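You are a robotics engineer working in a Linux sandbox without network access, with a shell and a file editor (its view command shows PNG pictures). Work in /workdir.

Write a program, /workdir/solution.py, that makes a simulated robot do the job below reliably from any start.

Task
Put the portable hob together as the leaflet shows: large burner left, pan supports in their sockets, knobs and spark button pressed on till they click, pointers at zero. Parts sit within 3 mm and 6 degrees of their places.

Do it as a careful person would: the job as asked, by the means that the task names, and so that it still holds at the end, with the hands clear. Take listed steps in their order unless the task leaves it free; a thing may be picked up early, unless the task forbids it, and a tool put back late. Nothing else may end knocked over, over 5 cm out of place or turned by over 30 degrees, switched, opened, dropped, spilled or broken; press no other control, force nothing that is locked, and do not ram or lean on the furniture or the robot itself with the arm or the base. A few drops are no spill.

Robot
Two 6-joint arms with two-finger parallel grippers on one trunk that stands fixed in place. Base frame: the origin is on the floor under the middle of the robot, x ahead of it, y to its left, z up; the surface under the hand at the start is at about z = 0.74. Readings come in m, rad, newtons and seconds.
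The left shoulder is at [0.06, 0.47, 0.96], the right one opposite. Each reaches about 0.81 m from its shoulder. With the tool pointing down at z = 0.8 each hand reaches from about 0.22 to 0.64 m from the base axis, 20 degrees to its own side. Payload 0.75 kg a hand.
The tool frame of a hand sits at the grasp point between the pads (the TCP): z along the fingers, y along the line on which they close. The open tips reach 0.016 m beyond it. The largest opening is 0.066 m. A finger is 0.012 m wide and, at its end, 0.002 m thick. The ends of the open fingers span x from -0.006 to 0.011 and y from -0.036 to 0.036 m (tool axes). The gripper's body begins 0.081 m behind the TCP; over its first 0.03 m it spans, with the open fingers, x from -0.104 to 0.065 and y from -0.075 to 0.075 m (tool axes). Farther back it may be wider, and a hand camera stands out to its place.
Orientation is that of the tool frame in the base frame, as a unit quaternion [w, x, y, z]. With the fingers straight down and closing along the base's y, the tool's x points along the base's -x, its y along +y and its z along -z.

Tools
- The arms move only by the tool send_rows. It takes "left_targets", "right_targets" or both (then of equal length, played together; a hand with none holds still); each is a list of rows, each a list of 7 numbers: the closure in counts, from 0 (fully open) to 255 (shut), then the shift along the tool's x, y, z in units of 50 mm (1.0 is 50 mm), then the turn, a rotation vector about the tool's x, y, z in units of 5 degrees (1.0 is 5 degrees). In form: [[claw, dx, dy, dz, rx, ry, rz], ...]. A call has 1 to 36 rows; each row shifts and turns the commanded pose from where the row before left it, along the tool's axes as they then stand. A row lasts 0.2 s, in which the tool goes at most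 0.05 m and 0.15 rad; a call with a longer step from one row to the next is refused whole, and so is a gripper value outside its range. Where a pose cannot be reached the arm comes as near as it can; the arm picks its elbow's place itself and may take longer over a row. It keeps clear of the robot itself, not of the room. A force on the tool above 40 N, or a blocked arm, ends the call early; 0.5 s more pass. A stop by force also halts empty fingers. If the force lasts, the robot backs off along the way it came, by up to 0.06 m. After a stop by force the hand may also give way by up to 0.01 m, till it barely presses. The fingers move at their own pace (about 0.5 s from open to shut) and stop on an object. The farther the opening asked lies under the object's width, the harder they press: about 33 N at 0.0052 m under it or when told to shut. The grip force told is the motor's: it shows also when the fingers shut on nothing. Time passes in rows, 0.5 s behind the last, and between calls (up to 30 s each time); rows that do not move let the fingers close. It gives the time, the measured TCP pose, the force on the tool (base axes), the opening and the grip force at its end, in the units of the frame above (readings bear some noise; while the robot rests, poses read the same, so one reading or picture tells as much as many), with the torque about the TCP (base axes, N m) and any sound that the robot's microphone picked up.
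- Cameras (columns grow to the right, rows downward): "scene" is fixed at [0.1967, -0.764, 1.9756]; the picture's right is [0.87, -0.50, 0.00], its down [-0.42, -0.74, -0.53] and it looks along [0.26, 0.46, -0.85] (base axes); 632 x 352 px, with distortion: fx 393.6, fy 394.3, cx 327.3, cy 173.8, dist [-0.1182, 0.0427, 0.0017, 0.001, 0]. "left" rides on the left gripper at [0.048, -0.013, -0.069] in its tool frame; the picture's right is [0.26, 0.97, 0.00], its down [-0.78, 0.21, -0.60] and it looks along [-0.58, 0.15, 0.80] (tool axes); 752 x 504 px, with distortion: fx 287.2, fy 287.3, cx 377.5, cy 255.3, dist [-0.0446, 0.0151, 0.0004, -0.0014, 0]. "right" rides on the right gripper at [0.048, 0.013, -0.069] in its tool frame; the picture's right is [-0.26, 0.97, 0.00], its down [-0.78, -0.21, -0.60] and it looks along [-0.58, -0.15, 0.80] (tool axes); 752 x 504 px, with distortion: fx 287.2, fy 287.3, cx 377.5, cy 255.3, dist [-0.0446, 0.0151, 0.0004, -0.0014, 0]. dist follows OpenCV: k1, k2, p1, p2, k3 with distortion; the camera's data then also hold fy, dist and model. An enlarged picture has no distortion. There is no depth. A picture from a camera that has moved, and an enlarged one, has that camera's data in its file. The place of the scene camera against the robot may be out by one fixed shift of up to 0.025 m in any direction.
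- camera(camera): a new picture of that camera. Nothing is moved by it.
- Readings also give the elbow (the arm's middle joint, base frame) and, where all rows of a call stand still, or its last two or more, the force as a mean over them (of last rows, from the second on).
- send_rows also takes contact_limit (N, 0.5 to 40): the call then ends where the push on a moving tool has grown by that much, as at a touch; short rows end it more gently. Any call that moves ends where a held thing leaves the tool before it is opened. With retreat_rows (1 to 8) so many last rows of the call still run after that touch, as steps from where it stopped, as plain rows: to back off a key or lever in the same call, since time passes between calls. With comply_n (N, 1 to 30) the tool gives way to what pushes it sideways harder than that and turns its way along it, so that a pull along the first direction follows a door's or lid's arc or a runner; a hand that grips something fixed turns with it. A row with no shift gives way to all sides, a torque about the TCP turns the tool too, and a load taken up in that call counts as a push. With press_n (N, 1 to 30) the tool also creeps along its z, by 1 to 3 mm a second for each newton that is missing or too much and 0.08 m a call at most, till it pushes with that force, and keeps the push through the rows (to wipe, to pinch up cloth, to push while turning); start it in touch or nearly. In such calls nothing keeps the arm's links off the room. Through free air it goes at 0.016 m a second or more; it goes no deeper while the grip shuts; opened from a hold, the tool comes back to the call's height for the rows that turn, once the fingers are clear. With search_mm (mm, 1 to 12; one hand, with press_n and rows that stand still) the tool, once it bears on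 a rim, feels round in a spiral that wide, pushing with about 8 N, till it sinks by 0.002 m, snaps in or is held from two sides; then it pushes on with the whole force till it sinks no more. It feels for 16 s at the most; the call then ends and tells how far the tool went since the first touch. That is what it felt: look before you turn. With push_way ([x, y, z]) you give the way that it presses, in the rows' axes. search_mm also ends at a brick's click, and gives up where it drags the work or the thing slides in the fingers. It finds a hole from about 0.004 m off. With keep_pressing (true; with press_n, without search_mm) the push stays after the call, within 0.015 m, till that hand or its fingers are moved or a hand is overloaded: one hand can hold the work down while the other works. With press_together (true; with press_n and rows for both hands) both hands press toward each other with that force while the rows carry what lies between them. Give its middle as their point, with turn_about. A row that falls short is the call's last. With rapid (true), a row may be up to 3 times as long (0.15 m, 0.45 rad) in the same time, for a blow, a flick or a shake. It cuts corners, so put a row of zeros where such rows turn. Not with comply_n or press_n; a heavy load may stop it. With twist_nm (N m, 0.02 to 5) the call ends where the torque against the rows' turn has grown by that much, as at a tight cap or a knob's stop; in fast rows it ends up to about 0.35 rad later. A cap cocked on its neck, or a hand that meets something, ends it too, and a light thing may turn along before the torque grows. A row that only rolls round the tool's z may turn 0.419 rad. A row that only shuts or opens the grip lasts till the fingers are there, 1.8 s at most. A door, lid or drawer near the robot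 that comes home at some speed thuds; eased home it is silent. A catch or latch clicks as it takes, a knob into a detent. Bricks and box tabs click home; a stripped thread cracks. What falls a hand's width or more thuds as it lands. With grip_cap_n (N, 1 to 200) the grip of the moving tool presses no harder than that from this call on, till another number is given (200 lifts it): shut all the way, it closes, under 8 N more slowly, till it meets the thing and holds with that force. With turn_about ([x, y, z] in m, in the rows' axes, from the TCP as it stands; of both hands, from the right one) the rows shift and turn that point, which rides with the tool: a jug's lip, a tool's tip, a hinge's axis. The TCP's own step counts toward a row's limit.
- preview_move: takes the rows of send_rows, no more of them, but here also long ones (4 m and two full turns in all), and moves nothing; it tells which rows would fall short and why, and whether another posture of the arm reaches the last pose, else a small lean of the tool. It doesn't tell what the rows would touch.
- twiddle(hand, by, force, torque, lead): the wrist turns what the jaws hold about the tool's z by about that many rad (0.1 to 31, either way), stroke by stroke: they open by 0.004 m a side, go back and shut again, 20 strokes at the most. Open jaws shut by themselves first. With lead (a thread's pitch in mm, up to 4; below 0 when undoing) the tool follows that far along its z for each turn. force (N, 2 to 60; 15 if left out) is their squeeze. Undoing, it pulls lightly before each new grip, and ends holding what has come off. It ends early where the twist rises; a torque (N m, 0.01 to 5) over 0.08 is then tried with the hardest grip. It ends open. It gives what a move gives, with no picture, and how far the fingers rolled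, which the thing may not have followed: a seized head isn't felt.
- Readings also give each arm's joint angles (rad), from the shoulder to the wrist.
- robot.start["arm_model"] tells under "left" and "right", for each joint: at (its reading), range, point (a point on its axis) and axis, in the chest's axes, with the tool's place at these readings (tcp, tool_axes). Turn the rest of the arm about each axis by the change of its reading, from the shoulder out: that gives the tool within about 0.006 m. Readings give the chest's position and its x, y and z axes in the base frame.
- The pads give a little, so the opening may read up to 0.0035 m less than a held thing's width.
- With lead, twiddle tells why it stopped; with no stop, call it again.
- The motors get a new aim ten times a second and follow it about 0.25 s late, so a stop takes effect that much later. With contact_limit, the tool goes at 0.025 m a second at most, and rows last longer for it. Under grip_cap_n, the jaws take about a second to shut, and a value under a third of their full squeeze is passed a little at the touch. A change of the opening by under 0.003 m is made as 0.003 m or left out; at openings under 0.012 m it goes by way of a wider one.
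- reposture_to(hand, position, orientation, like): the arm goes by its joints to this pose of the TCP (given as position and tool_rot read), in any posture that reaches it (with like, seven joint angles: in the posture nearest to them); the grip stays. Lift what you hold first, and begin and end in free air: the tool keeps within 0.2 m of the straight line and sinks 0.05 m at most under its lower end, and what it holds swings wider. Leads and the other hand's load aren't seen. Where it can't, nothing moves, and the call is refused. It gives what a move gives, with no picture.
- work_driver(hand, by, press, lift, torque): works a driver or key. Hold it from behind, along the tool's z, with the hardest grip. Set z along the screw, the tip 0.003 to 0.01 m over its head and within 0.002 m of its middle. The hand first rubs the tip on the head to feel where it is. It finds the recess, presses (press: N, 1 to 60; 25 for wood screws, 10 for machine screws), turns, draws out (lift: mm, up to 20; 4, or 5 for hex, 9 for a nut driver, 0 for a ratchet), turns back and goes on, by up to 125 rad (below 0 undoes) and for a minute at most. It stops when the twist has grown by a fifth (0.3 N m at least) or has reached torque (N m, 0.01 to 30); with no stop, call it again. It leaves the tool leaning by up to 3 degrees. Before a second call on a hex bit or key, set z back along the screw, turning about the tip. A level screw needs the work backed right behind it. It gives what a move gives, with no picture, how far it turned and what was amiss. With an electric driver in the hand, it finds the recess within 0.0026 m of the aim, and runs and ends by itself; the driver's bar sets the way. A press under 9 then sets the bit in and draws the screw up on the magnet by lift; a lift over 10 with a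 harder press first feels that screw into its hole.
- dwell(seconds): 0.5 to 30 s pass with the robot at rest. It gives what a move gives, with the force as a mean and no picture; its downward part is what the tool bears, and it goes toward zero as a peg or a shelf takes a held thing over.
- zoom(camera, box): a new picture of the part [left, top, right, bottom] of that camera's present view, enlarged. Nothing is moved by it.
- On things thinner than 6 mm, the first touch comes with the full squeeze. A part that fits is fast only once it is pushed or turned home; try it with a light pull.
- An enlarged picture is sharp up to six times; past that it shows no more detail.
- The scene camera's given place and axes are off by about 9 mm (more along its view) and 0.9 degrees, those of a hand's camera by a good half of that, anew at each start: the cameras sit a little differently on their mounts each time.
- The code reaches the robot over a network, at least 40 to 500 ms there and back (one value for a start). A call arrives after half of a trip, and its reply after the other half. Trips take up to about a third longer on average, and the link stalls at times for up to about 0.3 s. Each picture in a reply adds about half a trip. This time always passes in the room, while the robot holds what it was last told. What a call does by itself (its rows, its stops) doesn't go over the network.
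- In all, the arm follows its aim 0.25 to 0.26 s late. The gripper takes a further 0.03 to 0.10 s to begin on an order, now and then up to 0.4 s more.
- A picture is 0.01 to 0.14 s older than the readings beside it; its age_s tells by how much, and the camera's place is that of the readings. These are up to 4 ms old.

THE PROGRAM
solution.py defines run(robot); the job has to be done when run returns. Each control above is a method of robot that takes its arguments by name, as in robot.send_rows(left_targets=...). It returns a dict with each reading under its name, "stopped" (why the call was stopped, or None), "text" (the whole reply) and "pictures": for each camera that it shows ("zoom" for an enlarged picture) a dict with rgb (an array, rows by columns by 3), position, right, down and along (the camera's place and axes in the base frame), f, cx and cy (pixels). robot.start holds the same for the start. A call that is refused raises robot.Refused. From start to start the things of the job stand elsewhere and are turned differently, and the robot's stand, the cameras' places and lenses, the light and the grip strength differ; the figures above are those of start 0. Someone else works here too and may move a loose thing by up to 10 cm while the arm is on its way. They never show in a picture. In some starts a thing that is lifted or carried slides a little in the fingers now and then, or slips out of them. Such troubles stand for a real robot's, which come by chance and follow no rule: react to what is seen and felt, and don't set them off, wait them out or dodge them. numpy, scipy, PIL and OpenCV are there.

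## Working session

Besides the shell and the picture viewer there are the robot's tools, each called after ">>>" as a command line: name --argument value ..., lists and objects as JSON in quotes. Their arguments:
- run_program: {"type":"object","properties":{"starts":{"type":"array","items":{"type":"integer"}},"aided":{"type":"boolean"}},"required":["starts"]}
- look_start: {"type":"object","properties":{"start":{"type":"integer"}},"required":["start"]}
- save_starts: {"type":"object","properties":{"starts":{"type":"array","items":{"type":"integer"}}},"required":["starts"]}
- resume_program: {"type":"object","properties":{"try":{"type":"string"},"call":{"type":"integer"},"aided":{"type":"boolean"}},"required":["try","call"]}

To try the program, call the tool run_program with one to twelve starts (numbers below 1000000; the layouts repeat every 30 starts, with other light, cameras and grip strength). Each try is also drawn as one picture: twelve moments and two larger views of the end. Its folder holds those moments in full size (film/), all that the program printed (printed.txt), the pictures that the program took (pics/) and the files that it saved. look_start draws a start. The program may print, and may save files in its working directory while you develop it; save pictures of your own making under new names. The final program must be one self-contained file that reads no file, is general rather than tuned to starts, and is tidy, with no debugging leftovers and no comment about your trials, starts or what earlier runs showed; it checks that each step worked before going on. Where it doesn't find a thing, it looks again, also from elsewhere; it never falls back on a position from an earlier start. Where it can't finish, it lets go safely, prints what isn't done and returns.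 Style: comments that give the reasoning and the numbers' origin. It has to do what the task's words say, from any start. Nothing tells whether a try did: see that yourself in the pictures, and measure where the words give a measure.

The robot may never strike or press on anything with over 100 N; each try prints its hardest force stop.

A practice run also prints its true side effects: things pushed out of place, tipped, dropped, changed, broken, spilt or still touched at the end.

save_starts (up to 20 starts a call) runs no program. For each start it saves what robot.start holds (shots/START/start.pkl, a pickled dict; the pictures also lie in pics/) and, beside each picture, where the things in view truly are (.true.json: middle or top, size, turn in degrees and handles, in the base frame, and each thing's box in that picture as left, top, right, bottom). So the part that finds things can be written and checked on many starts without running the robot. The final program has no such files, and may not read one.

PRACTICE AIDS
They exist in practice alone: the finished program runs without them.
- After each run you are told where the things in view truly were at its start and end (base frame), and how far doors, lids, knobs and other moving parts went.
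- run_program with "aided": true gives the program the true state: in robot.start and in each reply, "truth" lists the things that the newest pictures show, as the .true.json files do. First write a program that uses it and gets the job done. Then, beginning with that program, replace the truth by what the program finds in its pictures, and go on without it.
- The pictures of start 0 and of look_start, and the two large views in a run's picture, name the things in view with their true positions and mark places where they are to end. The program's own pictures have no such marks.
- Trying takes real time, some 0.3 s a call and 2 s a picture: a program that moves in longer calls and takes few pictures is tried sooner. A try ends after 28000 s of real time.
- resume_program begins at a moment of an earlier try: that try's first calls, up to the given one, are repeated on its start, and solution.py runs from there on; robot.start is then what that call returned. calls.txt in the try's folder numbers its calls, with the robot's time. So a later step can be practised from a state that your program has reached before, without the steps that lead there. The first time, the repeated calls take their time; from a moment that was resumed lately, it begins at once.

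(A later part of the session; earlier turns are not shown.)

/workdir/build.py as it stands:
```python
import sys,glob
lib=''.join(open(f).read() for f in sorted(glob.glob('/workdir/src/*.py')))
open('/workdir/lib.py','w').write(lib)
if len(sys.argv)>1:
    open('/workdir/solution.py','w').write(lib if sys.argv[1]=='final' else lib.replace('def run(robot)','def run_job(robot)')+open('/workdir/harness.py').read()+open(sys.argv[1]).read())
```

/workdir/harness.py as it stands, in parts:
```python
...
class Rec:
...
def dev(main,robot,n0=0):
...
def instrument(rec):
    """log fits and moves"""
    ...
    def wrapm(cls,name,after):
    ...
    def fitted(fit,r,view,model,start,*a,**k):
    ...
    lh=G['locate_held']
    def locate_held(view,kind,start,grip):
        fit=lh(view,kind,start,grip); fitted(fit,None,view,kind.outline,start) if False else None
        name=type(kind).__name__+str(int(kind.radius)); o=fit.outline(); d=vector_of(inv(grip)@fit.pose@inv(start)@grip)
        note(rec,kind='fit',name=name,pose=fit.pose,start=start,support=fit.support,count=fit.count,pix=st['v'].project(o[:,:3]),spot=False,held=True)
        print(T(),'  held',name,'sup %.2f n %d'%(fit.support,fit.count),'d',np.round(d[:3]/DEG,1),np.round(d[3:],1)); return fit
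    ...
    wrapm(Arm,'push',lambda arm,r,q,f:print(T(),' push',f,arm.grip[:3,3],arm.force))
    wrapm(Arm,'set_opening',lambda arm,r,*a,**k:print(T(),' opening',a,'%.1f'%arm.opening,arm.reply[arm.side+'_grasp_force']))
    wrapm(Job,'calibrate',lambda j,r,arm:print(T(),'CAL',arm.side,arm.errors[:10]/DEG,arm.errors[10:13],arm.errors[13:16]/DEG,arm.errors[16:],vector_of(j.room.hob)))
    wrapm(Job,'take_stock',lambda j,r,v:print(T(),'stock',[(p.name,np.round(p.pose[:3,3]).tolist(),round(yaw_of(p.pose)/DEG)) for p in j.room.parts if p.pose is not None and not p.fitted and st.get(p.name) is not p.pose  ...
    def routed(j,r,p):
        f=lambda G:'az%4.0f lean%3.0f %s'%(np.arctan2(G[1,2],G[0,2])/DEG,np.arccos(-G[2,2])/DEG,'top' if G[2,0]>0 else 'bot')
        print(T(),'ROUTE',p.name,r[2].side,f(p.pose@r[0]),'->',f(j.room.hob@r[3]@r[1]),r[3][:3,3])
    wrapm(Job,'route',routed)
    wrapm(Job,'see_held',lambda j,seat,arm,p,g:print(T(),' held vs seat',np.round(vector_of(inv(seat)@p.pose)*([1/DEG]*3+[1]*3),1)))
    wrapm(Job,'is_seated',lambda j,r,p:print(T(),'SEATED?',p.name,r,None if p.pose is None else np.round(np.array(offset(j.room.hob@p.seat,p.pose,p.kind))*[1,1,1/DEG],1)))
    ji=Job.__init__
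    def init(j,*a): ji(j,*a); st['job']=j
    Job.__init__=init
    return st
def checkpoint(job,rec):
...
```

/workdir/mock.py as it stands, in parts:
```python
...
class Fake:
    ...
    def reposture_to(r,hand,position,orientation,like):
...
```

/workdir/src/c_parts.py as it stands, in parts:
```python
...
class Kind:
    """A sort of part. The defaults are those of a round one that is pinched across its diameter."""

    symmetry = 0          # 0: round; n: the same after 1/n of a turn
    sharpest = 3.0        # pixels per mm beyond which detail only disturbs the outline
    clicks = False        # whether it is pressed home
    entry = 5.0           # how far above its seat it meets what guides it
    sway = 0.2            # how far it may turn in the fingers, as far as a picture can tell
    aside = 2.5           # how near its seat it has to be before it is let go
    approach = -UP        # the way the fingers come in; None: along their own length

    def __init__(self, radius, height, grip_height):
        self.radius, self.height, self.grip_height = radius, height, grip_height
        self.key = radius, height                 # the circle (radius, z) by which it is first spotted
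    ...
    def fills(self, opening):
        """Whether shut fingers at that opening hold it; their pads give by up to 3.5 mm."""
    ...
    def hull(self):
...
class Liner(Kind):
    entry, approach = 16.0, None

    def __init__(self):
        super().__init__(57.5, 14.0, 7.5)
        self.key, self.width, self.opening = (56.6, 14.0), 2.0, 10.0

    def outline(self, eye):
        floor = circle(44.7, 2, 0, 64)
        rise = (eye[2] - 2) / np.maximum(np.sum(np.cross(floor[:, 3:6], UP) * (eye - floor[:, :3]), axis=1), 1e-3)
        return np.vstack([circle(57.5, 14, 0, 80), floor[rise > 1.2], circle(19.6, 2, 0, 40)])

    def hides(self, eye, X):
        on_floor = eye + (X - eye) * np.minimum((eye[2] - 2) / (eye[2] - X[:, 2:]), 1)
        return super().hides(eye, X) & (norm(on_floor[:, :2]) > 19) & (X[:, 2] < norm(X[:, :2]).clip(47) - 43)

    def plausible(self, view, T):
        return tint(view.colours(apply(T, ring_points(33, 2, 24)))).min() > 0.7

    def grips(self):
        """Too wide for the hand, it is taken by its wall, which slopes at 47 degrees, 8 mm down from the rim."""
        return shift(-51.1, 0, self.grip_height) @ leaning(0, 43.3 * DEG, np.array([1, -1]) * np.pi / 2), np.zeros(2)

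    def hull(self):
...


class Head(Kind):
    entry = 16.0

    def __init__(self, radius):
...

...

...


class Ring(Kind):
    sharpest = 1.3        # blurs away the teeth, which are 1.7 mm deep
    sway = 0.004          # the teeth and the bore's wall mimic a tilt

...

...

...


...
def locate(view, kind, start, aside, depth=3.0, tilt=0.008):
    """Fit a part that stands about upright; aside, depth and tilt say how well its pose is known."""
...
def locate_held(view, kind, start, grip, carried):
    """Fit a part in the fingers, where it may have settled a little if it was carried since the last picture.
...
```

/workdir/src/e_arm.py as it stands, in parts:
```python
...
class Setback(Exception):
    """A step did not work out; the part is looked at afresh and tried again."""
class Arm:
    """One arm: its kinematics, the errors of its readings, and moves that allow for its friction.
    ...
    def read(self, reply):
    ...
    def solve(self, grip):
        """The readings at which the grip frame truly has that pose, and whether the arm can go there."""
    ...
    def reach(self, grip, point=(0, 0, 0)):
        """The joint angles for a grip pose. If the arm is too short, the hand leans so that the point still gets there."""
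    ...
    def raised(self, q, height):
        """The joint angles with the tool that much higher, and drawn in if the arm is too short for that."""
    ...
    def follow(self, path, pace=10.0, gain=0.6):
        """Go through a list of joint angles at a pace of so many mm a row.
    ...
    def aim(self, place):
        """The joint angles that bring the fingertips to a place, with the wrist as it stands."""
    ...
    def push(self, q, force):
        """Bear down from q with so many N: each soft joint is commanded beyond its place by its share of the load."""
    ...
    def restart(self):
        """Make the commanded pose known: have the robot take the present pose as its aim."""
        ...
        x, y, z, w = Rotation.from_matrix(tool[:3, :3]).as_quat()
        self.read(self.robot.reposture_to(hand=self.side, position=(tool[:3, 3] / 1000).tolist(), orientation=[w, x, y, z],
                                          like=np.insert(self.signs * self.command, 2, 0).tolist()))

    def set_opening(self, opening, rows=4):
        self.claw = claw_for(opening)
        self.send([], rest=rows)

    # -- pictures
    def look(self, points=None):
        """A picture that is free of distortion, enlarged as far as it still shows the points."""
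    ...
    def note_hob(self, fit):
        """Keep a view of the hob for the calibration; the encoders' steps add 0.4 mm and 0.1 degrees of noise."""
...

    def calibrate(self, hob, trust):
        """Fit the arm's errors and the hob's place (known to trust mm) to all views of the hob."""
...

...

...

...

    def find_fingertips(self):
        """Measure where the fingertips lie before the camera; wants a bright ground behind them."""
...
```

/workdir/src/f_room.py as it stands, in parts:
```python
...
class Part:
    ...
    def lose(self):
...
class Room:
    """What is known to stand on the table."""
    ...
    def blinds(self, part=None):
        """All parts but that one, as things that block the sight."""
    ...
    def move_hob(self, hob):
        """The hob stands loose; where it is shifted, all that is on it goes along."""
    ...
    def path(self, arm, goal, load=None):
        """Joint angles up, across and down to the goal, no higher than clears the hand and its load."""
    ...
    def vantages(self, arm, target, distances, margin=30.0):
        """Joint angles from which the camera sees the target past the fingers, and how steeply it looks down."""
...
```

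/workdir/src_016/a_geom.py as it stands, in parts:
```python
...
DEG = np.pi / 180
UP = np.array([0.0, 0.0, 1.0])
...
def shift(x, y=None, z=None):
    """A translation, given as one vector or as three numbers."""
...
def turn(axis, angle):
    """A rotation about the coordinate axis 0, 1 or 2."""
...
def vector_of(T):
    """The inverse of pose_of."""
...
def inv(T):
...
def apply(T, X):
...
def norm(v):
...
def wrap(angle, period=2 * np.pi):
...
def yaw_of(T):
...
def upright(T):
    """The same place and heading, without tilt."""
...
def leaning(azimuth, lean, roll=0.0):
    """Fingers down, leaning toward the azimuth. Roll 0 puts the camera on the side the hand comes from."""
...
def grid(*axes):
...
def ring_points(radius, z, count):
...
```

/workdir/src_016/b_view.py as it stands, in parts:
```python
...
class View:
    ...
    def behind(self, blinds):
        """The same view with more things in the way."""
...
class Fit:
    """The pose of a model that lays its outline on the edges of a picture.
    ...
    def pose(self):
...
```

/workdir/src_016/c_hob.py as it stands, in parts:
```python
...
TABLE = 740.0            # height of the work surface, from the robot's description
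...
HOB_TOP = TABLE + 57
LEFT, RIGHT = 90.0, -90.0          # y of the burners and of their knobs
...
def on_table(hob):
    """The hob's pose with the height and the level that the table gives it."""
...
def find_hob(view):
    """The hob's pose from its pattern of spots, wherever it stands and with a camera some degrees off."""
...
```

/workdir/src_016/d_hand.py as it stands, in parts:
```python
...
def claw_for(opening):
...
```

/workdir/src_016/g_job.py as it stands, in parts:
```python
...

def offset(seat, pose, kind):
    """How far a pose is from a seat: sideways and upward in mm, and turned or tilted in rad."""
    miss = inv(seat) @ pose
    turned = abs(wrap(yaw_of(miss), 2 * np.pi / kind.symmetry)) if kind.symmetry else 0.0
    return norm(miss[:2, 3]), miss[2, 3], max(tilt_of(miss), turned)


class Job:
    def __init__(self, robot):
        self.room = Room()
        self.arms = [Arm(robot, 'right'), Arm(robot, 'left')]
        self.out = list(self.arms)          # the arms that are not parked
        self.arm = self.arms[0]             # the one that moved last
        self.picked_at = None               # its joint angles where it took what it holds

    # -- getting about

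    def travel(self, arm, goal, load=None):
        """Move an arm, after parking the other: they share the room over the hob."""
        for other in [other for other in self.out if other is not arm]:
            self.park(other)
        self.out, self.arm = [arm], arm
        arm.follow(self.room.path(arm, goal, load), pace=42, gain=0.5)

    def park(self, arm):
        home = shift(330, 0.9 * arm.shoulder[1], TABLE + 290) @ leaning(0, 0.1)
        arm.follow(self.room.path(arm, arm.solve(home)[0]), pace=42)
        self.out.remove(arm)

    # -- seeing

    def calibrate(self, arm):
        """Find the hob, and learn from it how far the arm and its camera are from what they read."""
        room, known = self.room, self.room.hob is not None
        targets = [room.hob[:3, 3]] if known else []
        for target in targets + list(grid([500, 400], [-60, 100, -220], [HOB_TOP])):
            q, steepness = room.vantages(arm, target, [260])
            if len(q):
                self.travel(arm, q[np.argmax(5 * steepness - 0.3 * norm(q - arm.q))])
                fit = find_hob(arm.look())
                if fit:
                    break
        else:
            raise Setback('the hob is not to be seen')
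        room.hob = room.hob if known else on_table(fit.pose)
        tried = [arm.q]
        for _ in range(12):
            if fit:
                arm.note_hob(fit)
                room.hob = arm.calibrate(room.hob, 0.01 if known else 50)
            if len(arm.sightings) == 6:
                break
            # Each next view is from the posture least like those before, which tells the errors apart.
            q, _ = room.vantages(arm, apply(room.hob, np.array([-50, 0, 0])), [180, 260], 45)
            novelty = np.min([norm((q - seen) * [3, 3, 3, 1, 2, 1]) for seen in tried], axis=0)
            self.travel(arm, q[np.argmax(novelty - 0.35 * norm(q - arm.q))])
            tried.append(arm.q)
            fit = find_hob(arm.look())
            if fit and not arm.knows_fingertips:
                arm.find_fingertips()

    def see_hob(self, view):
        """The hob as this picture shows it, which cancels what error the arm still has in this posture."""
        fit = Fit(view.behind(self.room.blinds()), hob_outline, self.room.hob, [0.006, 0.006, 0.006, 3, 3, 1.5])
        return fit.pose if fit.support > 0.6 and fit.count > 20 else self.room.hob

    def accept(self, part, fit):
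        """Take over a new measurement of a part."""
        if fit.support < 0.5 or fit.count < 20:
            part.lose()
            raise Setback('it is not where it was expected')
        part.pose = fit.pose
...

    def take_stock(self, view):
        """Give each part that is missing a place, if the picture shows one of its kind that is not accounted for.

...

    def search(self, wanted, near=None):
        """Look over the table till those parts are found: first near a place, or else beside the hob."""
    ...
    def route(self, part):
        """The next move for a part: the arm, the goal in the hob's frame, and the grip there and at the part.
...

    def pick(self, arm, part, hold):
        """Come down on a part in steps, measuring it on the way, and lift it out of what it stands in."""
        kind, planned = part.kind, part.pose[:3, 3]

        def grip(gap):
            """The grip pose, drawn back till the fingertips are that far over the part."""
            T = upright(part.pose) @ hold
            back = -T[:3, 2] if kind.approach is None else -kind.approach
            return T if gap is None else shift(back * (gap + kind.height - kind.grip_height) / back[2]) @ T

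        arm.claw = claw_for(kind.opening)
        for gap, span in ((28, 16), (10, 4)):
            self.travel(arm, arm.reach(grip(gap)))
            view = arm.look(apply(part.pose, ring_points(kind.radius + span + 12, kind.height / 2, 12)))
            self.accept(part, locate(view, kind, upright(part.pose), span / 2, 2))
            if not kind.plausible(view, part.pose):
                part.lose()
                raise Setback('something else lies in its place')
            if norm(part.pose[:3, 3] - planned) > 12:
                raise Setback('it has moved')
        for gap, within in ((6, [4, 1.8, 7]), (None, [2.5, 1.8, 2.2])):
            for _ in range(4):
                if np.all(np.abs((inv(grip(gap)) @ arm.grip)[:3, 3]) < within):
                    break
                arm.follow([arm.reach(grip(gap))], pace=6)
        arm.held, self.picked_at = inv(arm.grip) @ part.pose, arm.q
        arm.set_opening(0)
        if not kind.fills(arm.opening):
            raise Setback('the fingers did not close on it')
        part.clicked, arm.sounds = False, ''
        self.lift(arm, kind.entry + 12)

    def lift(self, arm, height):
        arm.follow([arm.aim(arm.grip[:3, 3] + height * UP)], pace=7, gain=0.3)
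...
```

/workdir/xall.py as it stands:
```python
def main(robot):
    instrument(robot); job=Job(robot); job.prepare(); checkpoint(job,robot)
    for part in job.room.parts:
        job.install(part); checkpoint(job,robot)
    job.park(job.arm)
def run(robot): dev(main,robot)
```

```bash
cd /workdir && python - <<'EOF'
def sub(f,a,b,n=1):
    s=open(f).read(); assert s.count(a)>=1,(f,a); open(f,'w').write(s.replace(a,b) if n==0 else s.replace(a,b,n))
def block(f,a,b,new):
    s=open(f).read(); i=s.index(a); j=s.index(b,i+1) if b else len(s); open(f,'w').write(s[:i]+new+s[j:])
A='src/e_arm.py'
block(A,"        self.read(self.robot.reposture_to(","    def set_opening",'''        try:
            self.read(self.robot.reposture_to(hand=self.side, position=(tool[:3, 3] / 1000).tolist(), orientation=[w, x, y, z],
                                              like=np.insert(self.signs * self.command, 2, 0).tolist()))
        except self.robot.Refused:
            self.command = self.q.copy()        # a stop leaves the aim about where the arm is

''')
J='src/g_job.py'
block(J,"def offset","    # -- seeing",'''def offset(seat, pose, kind):
    """How far a pose is from a seat: sideways and upward in mm, and turned in rad."""
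    miss = inv(seat) @ pose
    return norm(miss[:2, 3]), miss[2, 3], wrap(yaw_of(miss), 2 * np.pi / kind.symmetry) if kind.symmetry else 0.0


class Job:
    def __init__(self, robot):
        self.room = Room()
        self.arms = [Arm(robot, 'right'), Arm(robot, 'left')]
        self.out = list(self.arms)          # the arms that are not parked
        self.arm = self.arms[0]             # the one that moved last
        self.load = None                    # the part that it holds
        self.picked_at = None               # its joint angles where it took that part
        self.hob_here = None                # the hob as seen since it last travelled

    # -- getting about

    def travel(self, arm, goal):
        """Move an arm, after parking the other: they share the room over the hob."""
        for other in [other for other in self.out if other is not arm]:
            self.park(other)
        self.out, self.arm, self.hob_here = [arm], arm, None
        arm.follow(self.room.path(arm, goal, self.load), pace=42, gain=0.5)

    def park(self, arm):
        home = shift(330, 0.9 * arm.shoulder[1], TABLE + 290) @ leaning(0, 0.1)
        arm.follow(self.room.path(arm, arm.solve(home)[0]), pace=42)
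        self.out.remove(arm)

    def go_over(self, arm, place):
        """Go to a new posture from which the camera looks steeply down on a place. Returns whether there is one."""
        q, steepness = self.room.vantages(arm, place, [250])
        if len(q):
            way = norm(q - arm.q)
            arm.claw = 0.0
            self.travel(arm, q[np.argmax(5 * steepness - 0.3 * way - 9 * (way < 0.5))])
        return len(q) > 0

''')
block(J,"    def calibrate","    def take_stock",'''    def calibrate(self, arm):
        """Find the hob, and learn from it how far the arm and its camera are from what they read."""
        room, known = self.room, self.room.hob is not None
        for place in ([room.hob[:3, 3]] if known else []) + list(grid([500, 400], [-60, 100, -220], [HOB_TOP])):
            fit = self.go_over(arm, place) and find_hob(arm.look())
            if fit:
                break
        else:
            raise Setback('the hob is not to be seen')
        room.hob = room.hob if known else on_table(fit.pose)
        tried = [arm.q]
        for _ in range(16):
            if fit:
                arm.note_hob(fit)
                room.hob = arm.calibrate(room.hob, 0.01 if known else 50)
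            if len(arm.sightings) >= 6 and arm.knows_fingertips:
                return
            # Each next view is from the posture least like those before, which tells the errors apart.
            q, _ = room.vantages(arm, apply(room.hob, np.array([-50, 0, 0])), [180, 260], 45)
            novelty = np.min([norm((q - seen) * [3, 3, 3, 1, 2, 1]) for seen in tried], axis=0)
            self.travel(arm, q[np.argmax(novelty - 0.35 * norm(q - arm.q))])
            tried.append(arm.q)
            fit = find_hob(arm.look())
            if fit and not arm.knows_fingertips:
                arm.find_fingertips()
        raise Setback('the %s arm could not be calibrated' % arm.side)

    def see_hob(self, view, place):
        """The hob as this picture shows it round a place on it, which cancels the error left in this posture.

        The wider the search, the more of the hob's outline it takes to be believed.
        """
        room = self.room
        view = view.behind(room.blinds())
        for start, sigma, support, count in ((self.hob_here, [0.003, 0.003, 0.003, 0.8, 0.8, 0.8], 0.6, 15),
                                             (room.hob, [0.006, 0.006, 0.006, 3, 3, 1.5], 0.6, 15),
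                                             (room.hob, [0.006, 0.006, 0.05, 20, 20, 1.5], 0.7, 60)):
            fit = start is not None and Fit(view, hob_outline, start, sigma, start @ place)
            if fit and fit.support > support and fit.count > count:
                self.hob_here = fit.pose
                if fit.count > 60 and norm(((fit.pose - room.hob) @ place)[:2, 3]) > 3.5:      # more than the arm errs
                    room.move_hob(on_table(fit.pose))
                break
        self.hob_here = room.hob if self.hob_here is None else self.hob_here
        return self.hob_here

    def accept(self, part, fit, support=0.45):
        """Take over a new measurement of a part. An outline laid on the wrong place has a support of about 0.1."""
        if fit.support < support or fit.count < 15:
            part.lose()
            raise Setback('it is not where it was expected')
        part.pose = fit.pose

    def see_held(self, goal):
        """Measure the held part and the hob in one picture. Returns the goal in the base frame."""
        arm, part, hob = self.arm, self.load, self.room.hob
        part.pose = arm.grip @ arm.held
        view = arm.look(np.vstack([apply(part.pose, part.kind.hull()), apply(hob @ goal, ring_points(80, 0, 12))]))
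        fit = locate_held(view.behind([(hob, hob_hides)] if isinstance(part.kind, Liner) else []),
                          part.kind, part.pose, arm.grip, carried=self.hob_here is None)
        self.accept(part, fit, 0.3)
        arm.held = inv(arm.grip) @ part.pose
        return self.see_hob(view, goal) @ goal

    def is_seated(self, part):
        """Whether a part that stands free is in its seat, well within the task's 3 mm and 6 degrees.

        Glare or hidden edges can spoil one picture, so it takes three, from different sides, to say no.
        """
        room, kind = self.room, part.kind
        if part.pose is None or offset(room.hob @ part.seat, part.pose, kind)[0] > 15:
            return False
        for again in (False, True, True):
            if again:
                self.go_over(self.arm, part.pose[:3, 3])
            view = self.arm.look(apply(part.pose, ring_points(85, 0, 12)))
            seat = self.see_hob(view, part.seat) @ part.seat
            view = view.behind(room.blinds(part) + ([(room.hob, hob_hides)] if isinstance(kind, Liner) else []))
            start = seat @ turn(2, yaw_of(inv(seat) @ part.pose))
            snug, free = locate(view, kind, start, 1.2, 0.3, 0.003), locate(view, kind, start, 4, 3, 0.03)
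            aside, _, turned = offset(seat, snug.pose, kind)
            fits = snug.support > max(0.55, free.support - 0.25) and snug.count > 20
            if fits and aside < min(kind.aside + 1, 2.8) and abs(turned) < 5 * DEG and (part.clicked or not kind.clicks):
                part.pose = room.hob @ part.seat @ inv(seat) @ snug.pose
                return True
        self.accept(part, snug if fits else free)
        return False

''')
block(J,"    def pick","    def lift",'''    def pick(self, arm, part, hold):
        """Come down on a part in steps, measuring it on the way, and lift it out of what it stands in."""
        kind, planned = part.kind, part.pose[:3, 3]

        def grip(gap):
            """The grip pose, drawn back till the fingertips are that far over the part."""
            T = upright(part.pose) @ hold
            back = -T[:3, 2] if kind.approach is None else -kind.approach
            return T if gap is None else shift(back * (gap + kind.height - kind.grip_height) / back[2]) @ T

        arm.claw = claw_for(kind.opening)
        for gap, span in ((28, 16), (10, 4)):
            self.travel(arm, arm.reach(grip(gap)))
            view = arm.look(apply(part.pose, ring_points(kind.radius + span + 12, kind.height / 2, 12)))
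            self.accept(part, locate(view, kind, upright(part.pose), span / 2, 2))
            if norm(part.pose[:3, 3] - planned) > 12:
                raise Setback('it has moved')
        for gap, within in ((6, [4, 1.8, 7]), (None, [2.5, 1.8, 2.2])):
            for _ in range(4):
                if np.all(np.abs((inv(grip(gap)) @ arm.grip)[:3, 3]) < within):
                    break
                arm.follow([arm.reach(grip(gap))], pace=6)
        held = inv(arm.grip) @ part.pose
        arm.held = shift(0, -apply(held, hold[:3, 3])[1], 0) @ held          # the fingers centre it as they close
        self.load, self.picked_at, arm.sounds = part, arm.q, ''
        arm.set_opening(0)
        if not kind.fills(arm.opening):
            raise Setback('the fingers did not close on it')
        self.lift(kind.entry + 12)

''')
block(J,"    def lift",None,'''    def lift(self, height):
        self.arm.follow([self.arm.aim(self.arm.grip[:3, 3] + height * UP)], pace=7, gain=0.3)

    def place(self, goal):
        """Lower the held part into its goal and see that it is in.

        It comes down in steps, so that the shoulder's friction always pulls the same way. The first
        step into the guide is 8 mm, which bears on a rim with 10 N if the part has missed.
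        """
        arm, part, kind = self.arm, self.load, self.load.kind
        home = -kind.entry - 2

        def over(gap):
            return arm.reach(shift(0, 0, kind.entry + gap) @ seat @ inv(arm.held), arm.held[:3, 3])

        seat = self.room.hob @ goal
        self.travel(arm, over(26))
        for _ in range(6):
            seat = self.see_held(goal)
            for gap in (15, 7):
                arm.follow([over(gap)])
                seat = self.see_held(goal)
            depth = max(home, -8)
            arm.follow([over(2), over(depth)], pace=4, gain=0)
            for patience in (3, 2, 1, 0):
                seat = self.see_held(goal)
                aside, above, _ = offset(seat, part.pose, kind)
                down = above < (2.5 if depth > home else max(2.5, kind.entry / 2))
                if 'snap' in arm.sounds or down and aside < (kind.aside if patience else 2.5):
                    return
                if not patience or not down and (aside > 2.5 or above > kind.entry - 2.5):
                    break
                depth = home
                arm.follow([over(home)], pace=4, gain=np.array([0.6, 0.6, 0]))
            self.lift(kind.entry + 24 - above)
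        raise Setback('it does not go in')

    def press(self):
        """Bear down harder and harder till the part snaps onto its spindle; push fits take up to 30 N."""
        arm, start = self.arm, self.arm.q
        for force in (9, 16, 24, 31):
            if 'snap' in arm.sounds or arm.push(start, force):
                break
        arm.follow([arm.q], gain=0)

    def release(self):
        """Open the fingers and draw them back clear of the part."""
        arm, kind = self.arm, self.load.kind
        self.load.clicked = 'snap' in arm.sounds
        self.load = arm.held = None
        arm.set_opening(kind.opening)
        back = -arm.grip[:3, 2] if kind.approach is None else -kind.approach
        rise = kind.height - kind.grip_height + 24
        arm.follow([arm.aim(arm.grip[:3, 3] + back * rise / back[2])], pace=8, gain=0.3)

    def move(self, part):
        """One leg of a part's way to its seat."""
        start, end, arm, goal = self.route(part)
        self.pick(arm, part, start)
        self.place(goal @ end @ inv(start))
        if part.kind.clicks and goal is part.seat:
            self.press()
        self.release()

    def recover(self):
        """After a setback, free the hand. What it still holds goes back to where it came from, unless it has clicked on."""
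        arm, part = self.arm, self.load
        if part is None:
            return
        clicked = 'snap' in arm.sounds
        if part.kind.fills(arm.opening) and not clicked:
            self.lift(part.kind.entry + 12)
            self.travel(arm, arm.raised(self.picked_at, part.kind.entry + 12))
            arm.follow([self.picked_at], pace=5)
        part.pose = arm.grip @ arm.held
        if not clicked:
            part.lose()
        self.release()

    # -- the whole

    def install(self, part):
        """Bring a part into its seat, starting afresh after each setback."""
        for _ in range(14):
            try:
                self.recover()
                if part.pose is None:
                    self.search([part], part.lost_at)
                part.fitted = self.is_seated(part)
                if part.fitted:
                    return
                if part.pose is not None:
                    self.move(part)
            except Setback as setback:
                print('%s: %s' % (part.name, setback))
        raise Setback('the %s could not be fitted' % part.name)

    def prepare(self):
        for arm in self.arms:
            arm.restart()
        for arm in self.arms:
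            self.calibrate(arm)
        self.search(self.room.parts)

    def review(self):
        """Later steps may have knocked what was fitted before: see to all that lies open on top once more."""
        for side in (LEFT, RIGHT):
            on_top = [part for part in self.room.parts if part.kind.on_top and (part.seat[1, 3] >= 0) == (side > 0)]
            for part in on_top:
                place = part.pose[:3, 3]
                self.go_over(min(self.arms, key=lambda arm: norm(place - arm.shoulder)), place)
                self.install(part)

    def finish(self):
        """Let go, and take the hands clear."""
        self.recover()
        for arm in list(self.out):
            arm.claw = 0.0
            self.park(arm)


def run(robot):
    job = Job(robot)
    try:
        job.prepare()
        for part in job.room.parts:
            job.install(part)
        job.review()
    except (Setback, robot.Refused) as trouble:
        print('Giving up: %s' % trouble)
    for _ in range(3):
        try:
            job.finish()
            break
        except (Setback, robot.Refused) as trouble:
            print('Taking the hands clear: %s' % trouble)
    missing = [part.name for part in job.room.parts if not part.fitted]
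    print('Not fitted: ' + ', '.join(missing) if missing else 'The hob is put together.')
''')
P='src/c_parts.py'
sub(P,"    clicks = False ","    on_top = True         # whether it still lies open when all is done\n    clicks = False ")
sub(P,"    entry, approach = 16.0, None","    entry, approach, on_top = 16.0, None, False")
sub(P,"class Head(Kind):\n    entry = 16.0","class Head(Kind):\n    entry, on_top = 16.0, False")
sub(P,"class Ring(Kind):\n","class Ring(Kind):\n    on_top = False\n")
H='harness.py'
sub(H,"def locate_held(view,kind,start,grip):\n        fit=lh(view,kind,start,grip); fitted(fit,None,view,kind.outline,start) if False else None","def locate_held(view,kind,start,grip,carried):\n        fit=lh(view,kind,start,grip,carried)")
sub(H,"lambda j,seat,arm,p,g:print(T(),' held vs seat',np.round(vector_of(inv(seat)@p.pose)","lambda j,seat,g:print(T(),' held vs seat',np.round(vector_of(inv(seat)@j.load.pose)")
sub(H,"    ji=Job.__init__","""    wrapm(Job,'go_over',lambda j,r,arm,p:print(T(),'GO_OVER',arm.side,p.round(),r))
    wrapm(Room,'move_hob',lambda room,r,h:print(T(),'HOB MOVED',vector_of(h)))
    wrapm(Job,'prepare',lambda j,r:checkpoint(j,rec))
    wrapm(Job,'install',lambda j,r,p:checkpoint(j,rec))
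    ji=Job.__init__""")
open('xall.py','w').write('''def main(robot):
    instrument(robot); run_job(robot)
def run(robot): dev(main,robot)
''')
EOF
python build.py xall.py && time python mock.py 3 && tail -30 /tmp/mock/m_start3/log.txt
```

```text
calls 386 cpu 94
start 3 time 720 calls 240 pics 144 not seated: []
n378 t707   mv r 1 by [-33.1  89.5  -2.8] err [-0.1 -0.1 -0.9] dq [ 0  0  2 -1 -1 -1] F [0 0 0] w 66.0
n378 t707 GO_OVER right [475. -20. 798.] True
n379 t707   fit hob_outline sup 1.00 n 103 d [-0. -0. -0.] [ 0. -0.  0.]
n379 t707   fit Knob18 sup 1.00 n 82 d [-0.  0. -0.] [ 0.4 -0.6  0. ]
n379 t707   fit Knob18 sup 1.00 n 82 d [-0.  0. -0.] [ 0.4 -0.6  0. ]
n379 t707 SEATED? left knob True [0.8 0.  0.5]
CHECKPOINT 379
n380 t710   mv r 1 by [ 135.9 -187.6   38.4] err [-0.6  0.8 -0.2] dq [2 0 1 0 0 1] F [0 0 0] w 66.0
n380 t710 GO_OVER right [ 601. -195.  835.] True
n381 t710   fit hob_outline sup 1.00 n 186 d [-0. -0. -0.] [-0. -0.  0.]
n381 t710   fit Cap22 sup 1.00 n 96 d [-0.  0. -0.] [ 0.  0. -0.]
n381 t710   fit Cap22 sup 1.00 n 96 d [-0.  0. -0.] [ 0.  0. -0.]
n381 t710 SEATED? small burner cap True [ 0. -0.  0.]
CHECKPOINT 381
n382 t713   mv r 1 by [ 12.4  -6.  -38.2] err [ 0.3 -0.4  0.6] dq [ 0  0 -2 -2  1  1] F [0 0 0] w 66.0
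n382 t713 GO_OVER right [ 601. -195.  797.] True
n383 t713   fit hob_outline sup 1.00 n 159 d [ 0. -0. -0.] [ 0. -0. -0.]
n383 t713   fit Support71 sup 1.00 n 264 d [ 0.  0. -0.] [ 0.1 -0.2  0.2]
n383 t713   fit Support71 sup 1.00 n 264 d [ 0.  0. -0.] [ 0.1 -0.2  0.2]
n383 t713 SEATED? right pan support True [0.2 0.2 0.1]
CHECKPOINT 383
n384 t715   mv r 1 by [-112.1   14.9    2.4] err [-0.3  0.7  0.4] dq [ 1  0 -2  1  1 -3] F [0 0 0] w 66.0
n384 t715 GO_OVER right [ 482. -199.  798.] True
n385 t715   fit hob_outline sup 1.00 n 109 d [ 0. -0. -0.] [ 0. -0.  0.]
n385 t715   fit Knob18 sup 1.00 n 82 d [ 0.  0. -0.] [ 0.6  0.4 -0. ]
n385 t715   fit Knob18 sup 1.00 n 82 d [ 0.  0. -0.] [ 0.6  0.4 -0. ]
n385 t715 SEATED? right knob True [ 0.8 -0.  -0.1]
CHECKPOINT 385
n386 t720   mv r 1 by [-154.7 -217.9   74.4] err [-0.1 -0.3 -1.1] dq [ 1  1  3 -2 -3  2] F [0 0 0] w 66.0
The hob is put together.
real	1m47.067s
user	1m33.950s
sys	0m1.282s
```

```bash
cd /workdir && python - <<'EOF'
f='src/g_job.py'; s=open(f).read()
s=s.replace('''starting afresh after each setback."""
        for _ in range(14):''','''starting afresh after each setback."""
        part.fitted = False
        for _ in range(14):''')
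open(f,'w').write(s)
EOF
python build.py xall.py; grep -h "heard" runs/01[56]*/log.txt | sed 's/call [0-9]*//' | sort | uniq -c; (python mock.py 5 drop; grep -v "^n[0-9]\|CHECK" /tmp/mock/m_start5/log.txt) & (python mock.py 8; grep -v "^n[0-9]\|CHECK" /tmp/mock/m_start8/log.txt); wait
```

```text
     14    send_rows None ['heard: pop']
     36    send_rows None ['heard: snap']
calls 387 cpu 99
start 8 time 726 calls 240 pics 145 not seated: []
MOCK touch -0.1 left [575.  34. 802.]
MOCK touch -0.1 left [575.  34. 802.]
MOCK touch -0.1 left [575.  34. 802.]
MOCK touch -0.1 left [575.  34. 802.]
MOCK touch -0.0 left [575.  34. 802.]
MOCK touch -1.0 right [ 583. -245.  801.]
MOCK touch -1.0 right [ 583. -245.  801.]
MOCK touch -1.0 right [ 583. -245.  801.]
MOCK touch -1.0 right [ 583. -245.  801.]
MOCK touch -1.0 right [ 583. -246.  801.]
MOCK touch -1.5 left [574.  34. 800.]
MOCK touch -1.5 left [574.  34. 800.]
MOCK touch -1.5 left [574.  34. 800.]
MOCK touch -1.5 left [574.  34. 800.]
MOCK touch -2.0 left [574.  34. 800.]
MOCK touch -0.6 right [592. -14. 843.]
MOCK touch -0.6 right [592. -14. 843.]
MOCK touch -0.6 right [592. -14. 843.]
  call 324 send_rows None ['heard: snap']
  call 345 send_rows None ['heard: snap']
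  call 367 send_rows None ['heard: snap']
The hob is put together.
calls 907 cpu 299
start 5 time 2316 calls 522 pics 382 not seated: ['large flame ring', 'small flame ring', 'large burner cap', 'small burner cap', 'left pan support', 'right pan support', 'right knob', 'spark button', 'left knob']
MOCK touch -1.6 left [568.  30. 800.]
MOCK touch -2.9 left [568.  29. 799.]
MOCK touch -2.9 left [568.  29. 799.]
MOCK touch -2.9 left [568.  29. 799.]
MOCK touch -2.9 left [568.  29. 799.]
MOCK touch -2.9 left [569.  29. 799.]
MOCK drop large flame ring [586.35 -20.44 797.  ]
  call 187 send_rows the thing left the tool []
large flame ring: the thing left the tool
Giving up: the large flame ring could not be fitted
Not fitted: large flame ring, small flame ring, large burner cap, small burner cap, left pan support, right pan support, right knob, spark button, left knob
```

>>> run_program --starts '[1,5,8,9,10,11]' --aided true

```text
start 1: the program ran to its end; ended at 831 s after 404 calls; force stops 0; side effects: none; picture: runs/017_start1/film.png
truly, at the start (base frame, m): portable hob middle [0.526, -0.106, 0.776], turned -92.0 degrees; drip liner middle [0.468, 0.318, 0.755], turned -90.0 degrees; large burner head middle [0.584, 0.194, 0.765], turned -90.0 degrees; large flame ring middle [0.567, -0.358, 0.756], turned -90.0 degrees; large burner cap middle [0.479, -0.358, 0.754], turned -90.0 degrees; pan support middle [0.442, -0.482, 0.779], turned -90.0 degrees; drip liner middle [0.628, 0.319, 0.755], turned -90.0 degrees; small burner head middle [0.669, 0.195, 0.765], turned -90.0 degrees; small flame ring middle [0.402, -0.358, 0.756], turned -90.0 degrees; small burner cap middle [0.649, -0.358, 0.754], turned -90.0 degrees; pan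 support middle [0.612, -0.482, 0.779], turned -90.0 degrees; hob knob middle [0.509, 0.189, 0.761], turned -65.0 degrees; hob knob middle [0.414, 0.188, 0.761], turned -130.0 degrees; spark button middle [0.461, 0.228, 0.757], turned -180.0 degrees; drip liner board middle [0.548, 0.274, 0.752], turned -90.0 degrees; pan support board middle [0.527, -0.44, 0.744], turned -90.0 degrees
truly, at the end (base frame, m): portable hob middle [0.526, -0.106, 0.776], turned -92.0 degrees; drip liner middle [0.549, -0.198, 0.804], turned -101.0 degrees; large burner head middle [0.556, -0.017, 0.814], turned -57.0 degrees; large flame ring middle [0.556, -0.017, 0.833], turned -107.0 degrees; large burner cap middle [0.556, -0.016, 0.842], turned -139.0 degrees; pan support middle [0.549, -0.196, 0.828], turned -137.0 degrees; drip liner middle [0.555, -0.017, 0.804], turned -96.0 degrees; small burner head middle [0.548, -0.197, 0.814], turned -142.0 degrees; small flame ring middle [0.548, -0.197, 0.833], turned -3.0 degrees; small burner cap middle [0.548, -0.198, 0.842], turned -73.0 degrees; pan support middle [0.555, -0.017, 0.828], turned -47.0 degrees; hob knob middle [0.428, -0.193, 0.812], turned -92.0 degrees; hob knob middle [0.435, -0.013, 0.812], turned -92.0 degrees; spark button middle [0.432, -0.103, 0.808], turned 101.0 degrees; pan support board middle [0.527, -0.44, 0.744], turned -90.0 degrees; drip liner board middle [0.548, 0.274, 0.752], turned -90.0 degrees
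calls 404 cpu 130

start 5: the program ran to its end; ended at 900 s after 433 calls; force stops 0; side effects: none; picture: runs/017_start5/film.png
truly, at the start (base frame, m): portable hob middle [0.561, -0.11, 0.776], turned -90.0 degrees; drip liner middle [0.481, 0.301, 0.755], turned -96.0 degrees; large burner head middle [0.584, 0.165, 0.765], turned -96.0 degrees; large flame ring middle [0.568, -0.36, 0.756], turned -91.0 degrees; large burner cap middle [0.48, -0.359, 0.754], turned -91.0 degrees; pan support middle [0.441, -0.483, 0.779], turned -91.0 degrees; drip liner middle [0.641, 0.285, 0.755], turned -96.0 degrees; small burner head middle [0.668, 0.157, 0.765], turned -96.0 degrees; small flame ring middle [0.403, -0.358, 0.756], turned -91.0 degrees; small burner cap middle [0.65, -0.361, 0.754], turned -91.0 degrees; pan support middle [0.611, -0.485, 0.779], turned -91.0 degrees; hob knob middle [0.509, 0.167, 0.761], turned -71.0 degrees; hob knob middle [0.414, 0.177, 0.761], turned -136.0 degrees; spark button middle [0.465, 0.212, 0.757], turned 174.0 degrees; drip liner board middle [0.557, 0.248, 0.752], turned -96.0 degrees; pan support board middle [0.527, -0.442, 0.744], turned -91.0 degrees
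truly, at the end (base frame, m): portable hob middle [0.561, -0.11, 0.776], turned -90.0 degrees; drip liner middle [0.587, -0.199, 0.804], turned -45.0 degrees; large burner head middle [0.587, -0.019, 0.814], turned -66.0 degrees; large flame ring middle [0.588, -0.019, 0.833], turned -116.0 degrees; large burner cap middle [0.588, -0.019, 0.842], turned 149.0 degrees; pan support middle [0.588, -0.199, 0.828], turned 45.0 degrees; drip liner middle [0.587, -0.021, 0.804], turned -97.0 degrees; small burner head middle [0.587, -0.2, 0.814], turned -110.0 degrees; small flame ring middle [0.587, -0.2, 0.833], turned -63.0 degrees; small burner cap middle [0.586, -0.2, 0.842], turned -98.0 degrees; pan support middle [0.587, -0.019, 0.828], turned -45.0 degrees; hob knob middle [0.467, -0.02, 0.812], turned -90.0 degrees; hob knob middle [0.467, -0.2, 0.812], turned -89.0 degrees; spark button middle [0.467, -0.11, 0.808], turned 72.0 degrees; pan support board middle [0.527, -0.442, 0.744], turned -91.0 degrees; drip liner board middle [0.557, 0.248, 0.752], turned -95.0 degrees
calls 433 cpu 147

start 8: the program ran to its end; ended at 1086 s after 458 calls; force stops 0; side effects: none; picture: runs/017_start8/film.png
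truly, at the start (base frame, m): portable hob middle [0.566, -0.105, 0.776], turned -90.0 degrees; drip liner middle [0.472, 0.287, 0.755], turned -91.0 degrees; large burner head middle [0.585, 0.16, 0.765], turned -91.0 degrees; large flame ring middle [0.544, -0.359, 0.756], turned -87.0 degrees; large burner cap middle [0.457, -0.363, 0.754], turned -87.0 degrees; pan support middle [0.425, -0.488, 0.779], turned -87.0 degrees; drip liner middle [0.632, 0.284, 0.755], turned -91.0 degrees; small burner head middle [0.67, 0.159, 0.765], turned -91.0 degrees; small flame ring middle [0.38, -0.366, 0.756], turned -87.0 degrees; small burner cap middle [0.626, -0.355, 0.754], turned -87.0 degrees; pan support middle [0.595, -0.481, 0.779], turned -87.0 degrees; hob knob middle [0.51, 0.156, 0.761], turned -66.0 degrees; hob knob middle [0.415, 0.158, 0.761], turned -131.0 degrees; spark button middle [0.463, 0.197, 0.757], turned 179.0 degrees; pan support board middle [0.508, -0.442, 0.744], turned -87.0 degrees; portable hob leaflet middle [0.835, -0.178, 0.873], turned -93.0 degrees
truly, at the end (base frame, m): portable hob middle [0.566, -0.105, 0.776], turned -90.0 degrees; drip liner middle [0.593, -0.015, 0.804], turned -78.0 degrees; large burner head middle [0.593, -0.016, 0.814], turned -57.0 degrees; large burner cap middle [0.593, -0.015, 0.842], turned -164.0 degrees; pan support middle [0.592, -0.194, 0.828], turned 45.0 degrees; drip liner middle [0.592, -0.195, 0.804], turned -71.0 degrees; small burner head middle [0.591, -0.196, 0.814], turned -147.0 degrees; small flame ring middle [0.592, -0.195, 0.833], turned 2.0 degrees; small burner cap middle [0.592, -0.195, 0.842], turned -85.0 degrees; pan support middle [0.593, -0.017, 0.828], turned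 -46.0 degrees; hob knob middle [0.472, -0.015, 0.812], turned -89.0 degrees; hob knob middle [0.471, -0.195, 0.812], turned -90.0 degrees; spark button middle [0.472, -0.105, 0.808], turned -141.0 degrees; pan support board middle [0.508, -0.442, 0.744], turned -87.0 degrees; drip liner board middle [0.552, 0.24, 0.752], turned -91.0 degrees
calls 458 cpu 146

start 9: the program ran to its end; ended at 251 s after 73 calls; force stops 0; side effects: none; picture: runs/017_start9/film.png
truly, at the start (base frame, m): portable hob middle [0.572, -0.111, 0.776], turned -89.0 degrees; drip liner middle [0.454, 0.282, 0.755], turned -87.0 degrees; large burner head middle [0.576, 0.164, 0.765], turned -87.0 degrees; large flame ring middle [0.567, -0.358, 0.756], turned -90.0 degrees; large burner cap middle [0.479, -0.358, 0.754], turned -90.0 degrees; pan support middle [0.442, -0.482, 0.779], turned -90.0 degrees; drip liner middle [0.614, 0.291, 0.755], turned -87.0 degrees; small burner head middle [0.661, 0.169, 0.765], turned -87.0 degrees; small flame ring middle [0.402, -0.358, 0.756], turned -90.0 degrees; small burner cap middle [0.649, -0.358, 0.754], turned -90.0 degrees; pan support middle [0.612, -0.482, 0.779], turned -90.0 degrees; hob knob middle [0.501, 0.155, 0.761], turned -62.0 degrees; hob knob middle [0.407, 0.149, 0.761], turned -127.0 degrees; spark button middle [0.452, 0.192, 0.757], turned -177.0 degrees; drip liner board middle [0.537, 0.242, 0.752], turned -87.0 degrees; pan support board middle [0.527, -0.44, 0.744], turned -90.0 degrees
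truly, at the end (base frame, m): portable hob middle [0.572, -0.111, 0.776], turned -89.0 degrees; drip liner middle [0.597, -0.021, 0.804], turned -155.0 degrees; large burner head middle [0.576, 0.164, 0.765], turned -87.0 degrees; large flame ring middle [0.567, -0.358, 0.756], turned -90.0 degrees; large burner cap middle [0.479, -0.358, 0.754], turned -90.0 degrees; pan support middle [0.442, -0.482, 0.779], turned -90.0 degrees; drip liner middle [0.614, 0.291, 0.755], turned -87.0 degrees; small burner head middle [0.661, 0.169, 0.765], turned -87.0 degrees; small flame ring middle [0.402, -0.358, 0.756], turned -90.0 degrees; small burner cap middle [0.649, -0.358, 0.754], turned -90.0 degrees; pan support middle [0.612, -0.482, 0.779], turned -90.0 degrees; hob knob middle [0.501, 0.155, 0.761], turned -62.0 degrees; hob knob middle [0.407, 0.149, 0.761], turned -127.0 degrees; spark button middle [0.452, 0.192, 0.757], turned -177.0 degrees; pan support board middle [0.527, -0.44, 0.744], turned -90.0 degrees; drip liner board middle [0.537, 0.242, 0.752], turned -87.0 degrees
calls 73 cpu 53

start 10: the program ran to its end; ended at 648 s after 275 calls; force stops 0; side effects: none; picture: runs/017_start10/film.png
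truly, at the start (base frame, m): portable hob middle [0.547, -0.105, 0.776], turned -90.0 degrees; drip liner middle [0.449, 0.292, 0.755], turned -90.0 degrees; large burner head middle [0.565, 0.167, 0.765], turned -90.0 degrees; large flame ring middle [0.564, -0.354, 0.756], turned -90.0 degrees; large burner cap middle [0.476, -0.354, 0.754], turned -90.0 degrees; pan support middle [0.439, -0.478, 0.779], turned -90.0 degrees; drip liner middle [0.609, 0.292, 0.755], turned -90.0 degrees; small burner head middle [0.65, 0.167, 0.765], turned -90.0 degrees; small flame ring middle [0.399, -0.354, 0.756], turned -90.0 degrees; small burner cap middle [0.646, -0.355, 0.754], turned -90.0 degrees; pan support middle [0.609, -0.479, 0.779], turned -90.0 degrees; hob knob middle [0.49, 0.162, 0.761], turned -65.0 degrees; hob knob middle [0.395, 0.162, 0.761], turned -130.0 degrees; spark button middle [0.442, 0.202, 0.757], turned -180.0 degrees; drip liner board middle [0.53, 0.247, 0.752], turned -90.0 degrees; pan support board middle [0.524, -0.436, 0.744], turned -90.0 degrees
truly, at the end (base frame, m): portable hob middle [0.546, -0.104, 0.776], turned -90.0 degrees; drip liner middle [0.573, -0.194, 0.804], turned -171.0 degrees; large burner head middle [0.572, -0.014, 0.814], turned -63.0 degrees; large burner cap middle [0.572, -0.014, 0.842], turned 126.0 degrees; pan support middle [0.439, -0.478, 0.779], turned -90.0 degrees; drip liner middle [0.572, -0.015, 0.804], turned -90.0 degrees; small burner head middle [0.572, -0.194, 0.814], turned -98.0 degrees; small flame ring middle [0.572, -0.193, 0.833], turned -4.0 degrees; small burner cap middle [0.646, -0.355, 0.754], turned -90.0 degrees; pan support middle [0.609, -0.479, 0.779], turned -90.0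 degrees; hob knob middle [0.49, 0.162, 0.761], turned -65.0 degrees; hob knob middle [0.395, 0.161, 0.761], turned -130.0 degrees; spark button middle [0.442, 0.202, 0.757], turned -180.0 degrees; pan support board middle [0.524, -0.436, 0.744], turned -90.0 degrees; drip liner board middle [0.53, 0.247, 0.752], turned -90.0 degrees
calls 275 cpu 115

start 11: the program ran to its end; ended at 876 s after 441 calls; force stops 0; side effects: none; picture: runs/017_start11/film.png
truly, at the start (base frame, m): portable hob middle [0.554, -0.102, 0.776], turned -90.0 degrees; drip liner middle [0.475, 0.327, 0.755], turned -98.0 degrees; large burner head middle [0.571, 0.186, 0.765], turned -98.0 degrees; large flame ring middle [0.57, -0.351, 0.756], turned -91.0 degrees; large burner cap middle [0.482, -0.349, 0.754], turned -91.0 degrees; pan support middle [0.442, -0.472, 0.779], turned -91.0 degrees; drip liner middle [0.634, 0.303, 0.755], turned -98.0 degrees; small burner head middle [0.655, 0.173, 0.765], turned -98.0 degrees; small flame ring middle [0.405, -0.347, 0.756], turned -91.0 degrees; small burner cap middle [0.652, -0.353, 0.754], turned -91.0 degrees; pan support middle [0.612, -0.476, 0.779], turned -91.0 degrees; hob knob middle [0.496, 0.192, 0.761], turned -73.0 degrees; hob knob middle [0.402, 0.206, 0.761], turned -138.0 degrees; spark button middle [0.455, 0.239, 0.757], turned 172.0 degrees; drip liner board middle [0.548, 0.27, 0.752], turned -98.0 degrees
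truly, at the end (base frame, m): portable hob middle [0.554, -0.102, 0.776], turned -90.0 degrees; drip liner middle [0.58, -0.192, 0.804], turned 161.0 degrees; large burner head middle [0.581, -0.012, 0.814], turned -59.0 degrees; large flame ring middle [0.581, -0.013, 0.833], turned -112.0 degrees; large burner cap middle [0.581, -0.013, 0.842], turned 128.0 degrees; pan support middle [0.582, -0.192, 0.828], turned -135.0 degrees; drip liner middle [0.581, -0.013, 0.804], turned -105.0 degrees; small burner head middle [0.581, -0.191, 0.814], turned -118.0 degrees; small flame ring middle [0.582, -0.191, 0.833], turned -12.0 degrees; small burner cap middle [0.581, -0.192, 0.842], turned -72.0 degrees; pan support middle [0.581, -0.012, 0.828], turned -45.0 degrees; hob knob middle [0.461, -0.192, 0.812], turned -89.0 degrees; hob knob middle [0.46, -0.012, 0.812], turned -90.0 degrees; spark button middle [0.46, -0.102, 0.808], turned 76.0 degrees; pan support board middle [0.528, -0.432, 0.744], turned -91.0 degrees; drip liner board middle [0.547, 0.27, 0.752], turned -99.0 degrees
calls 441 cpu 136
```

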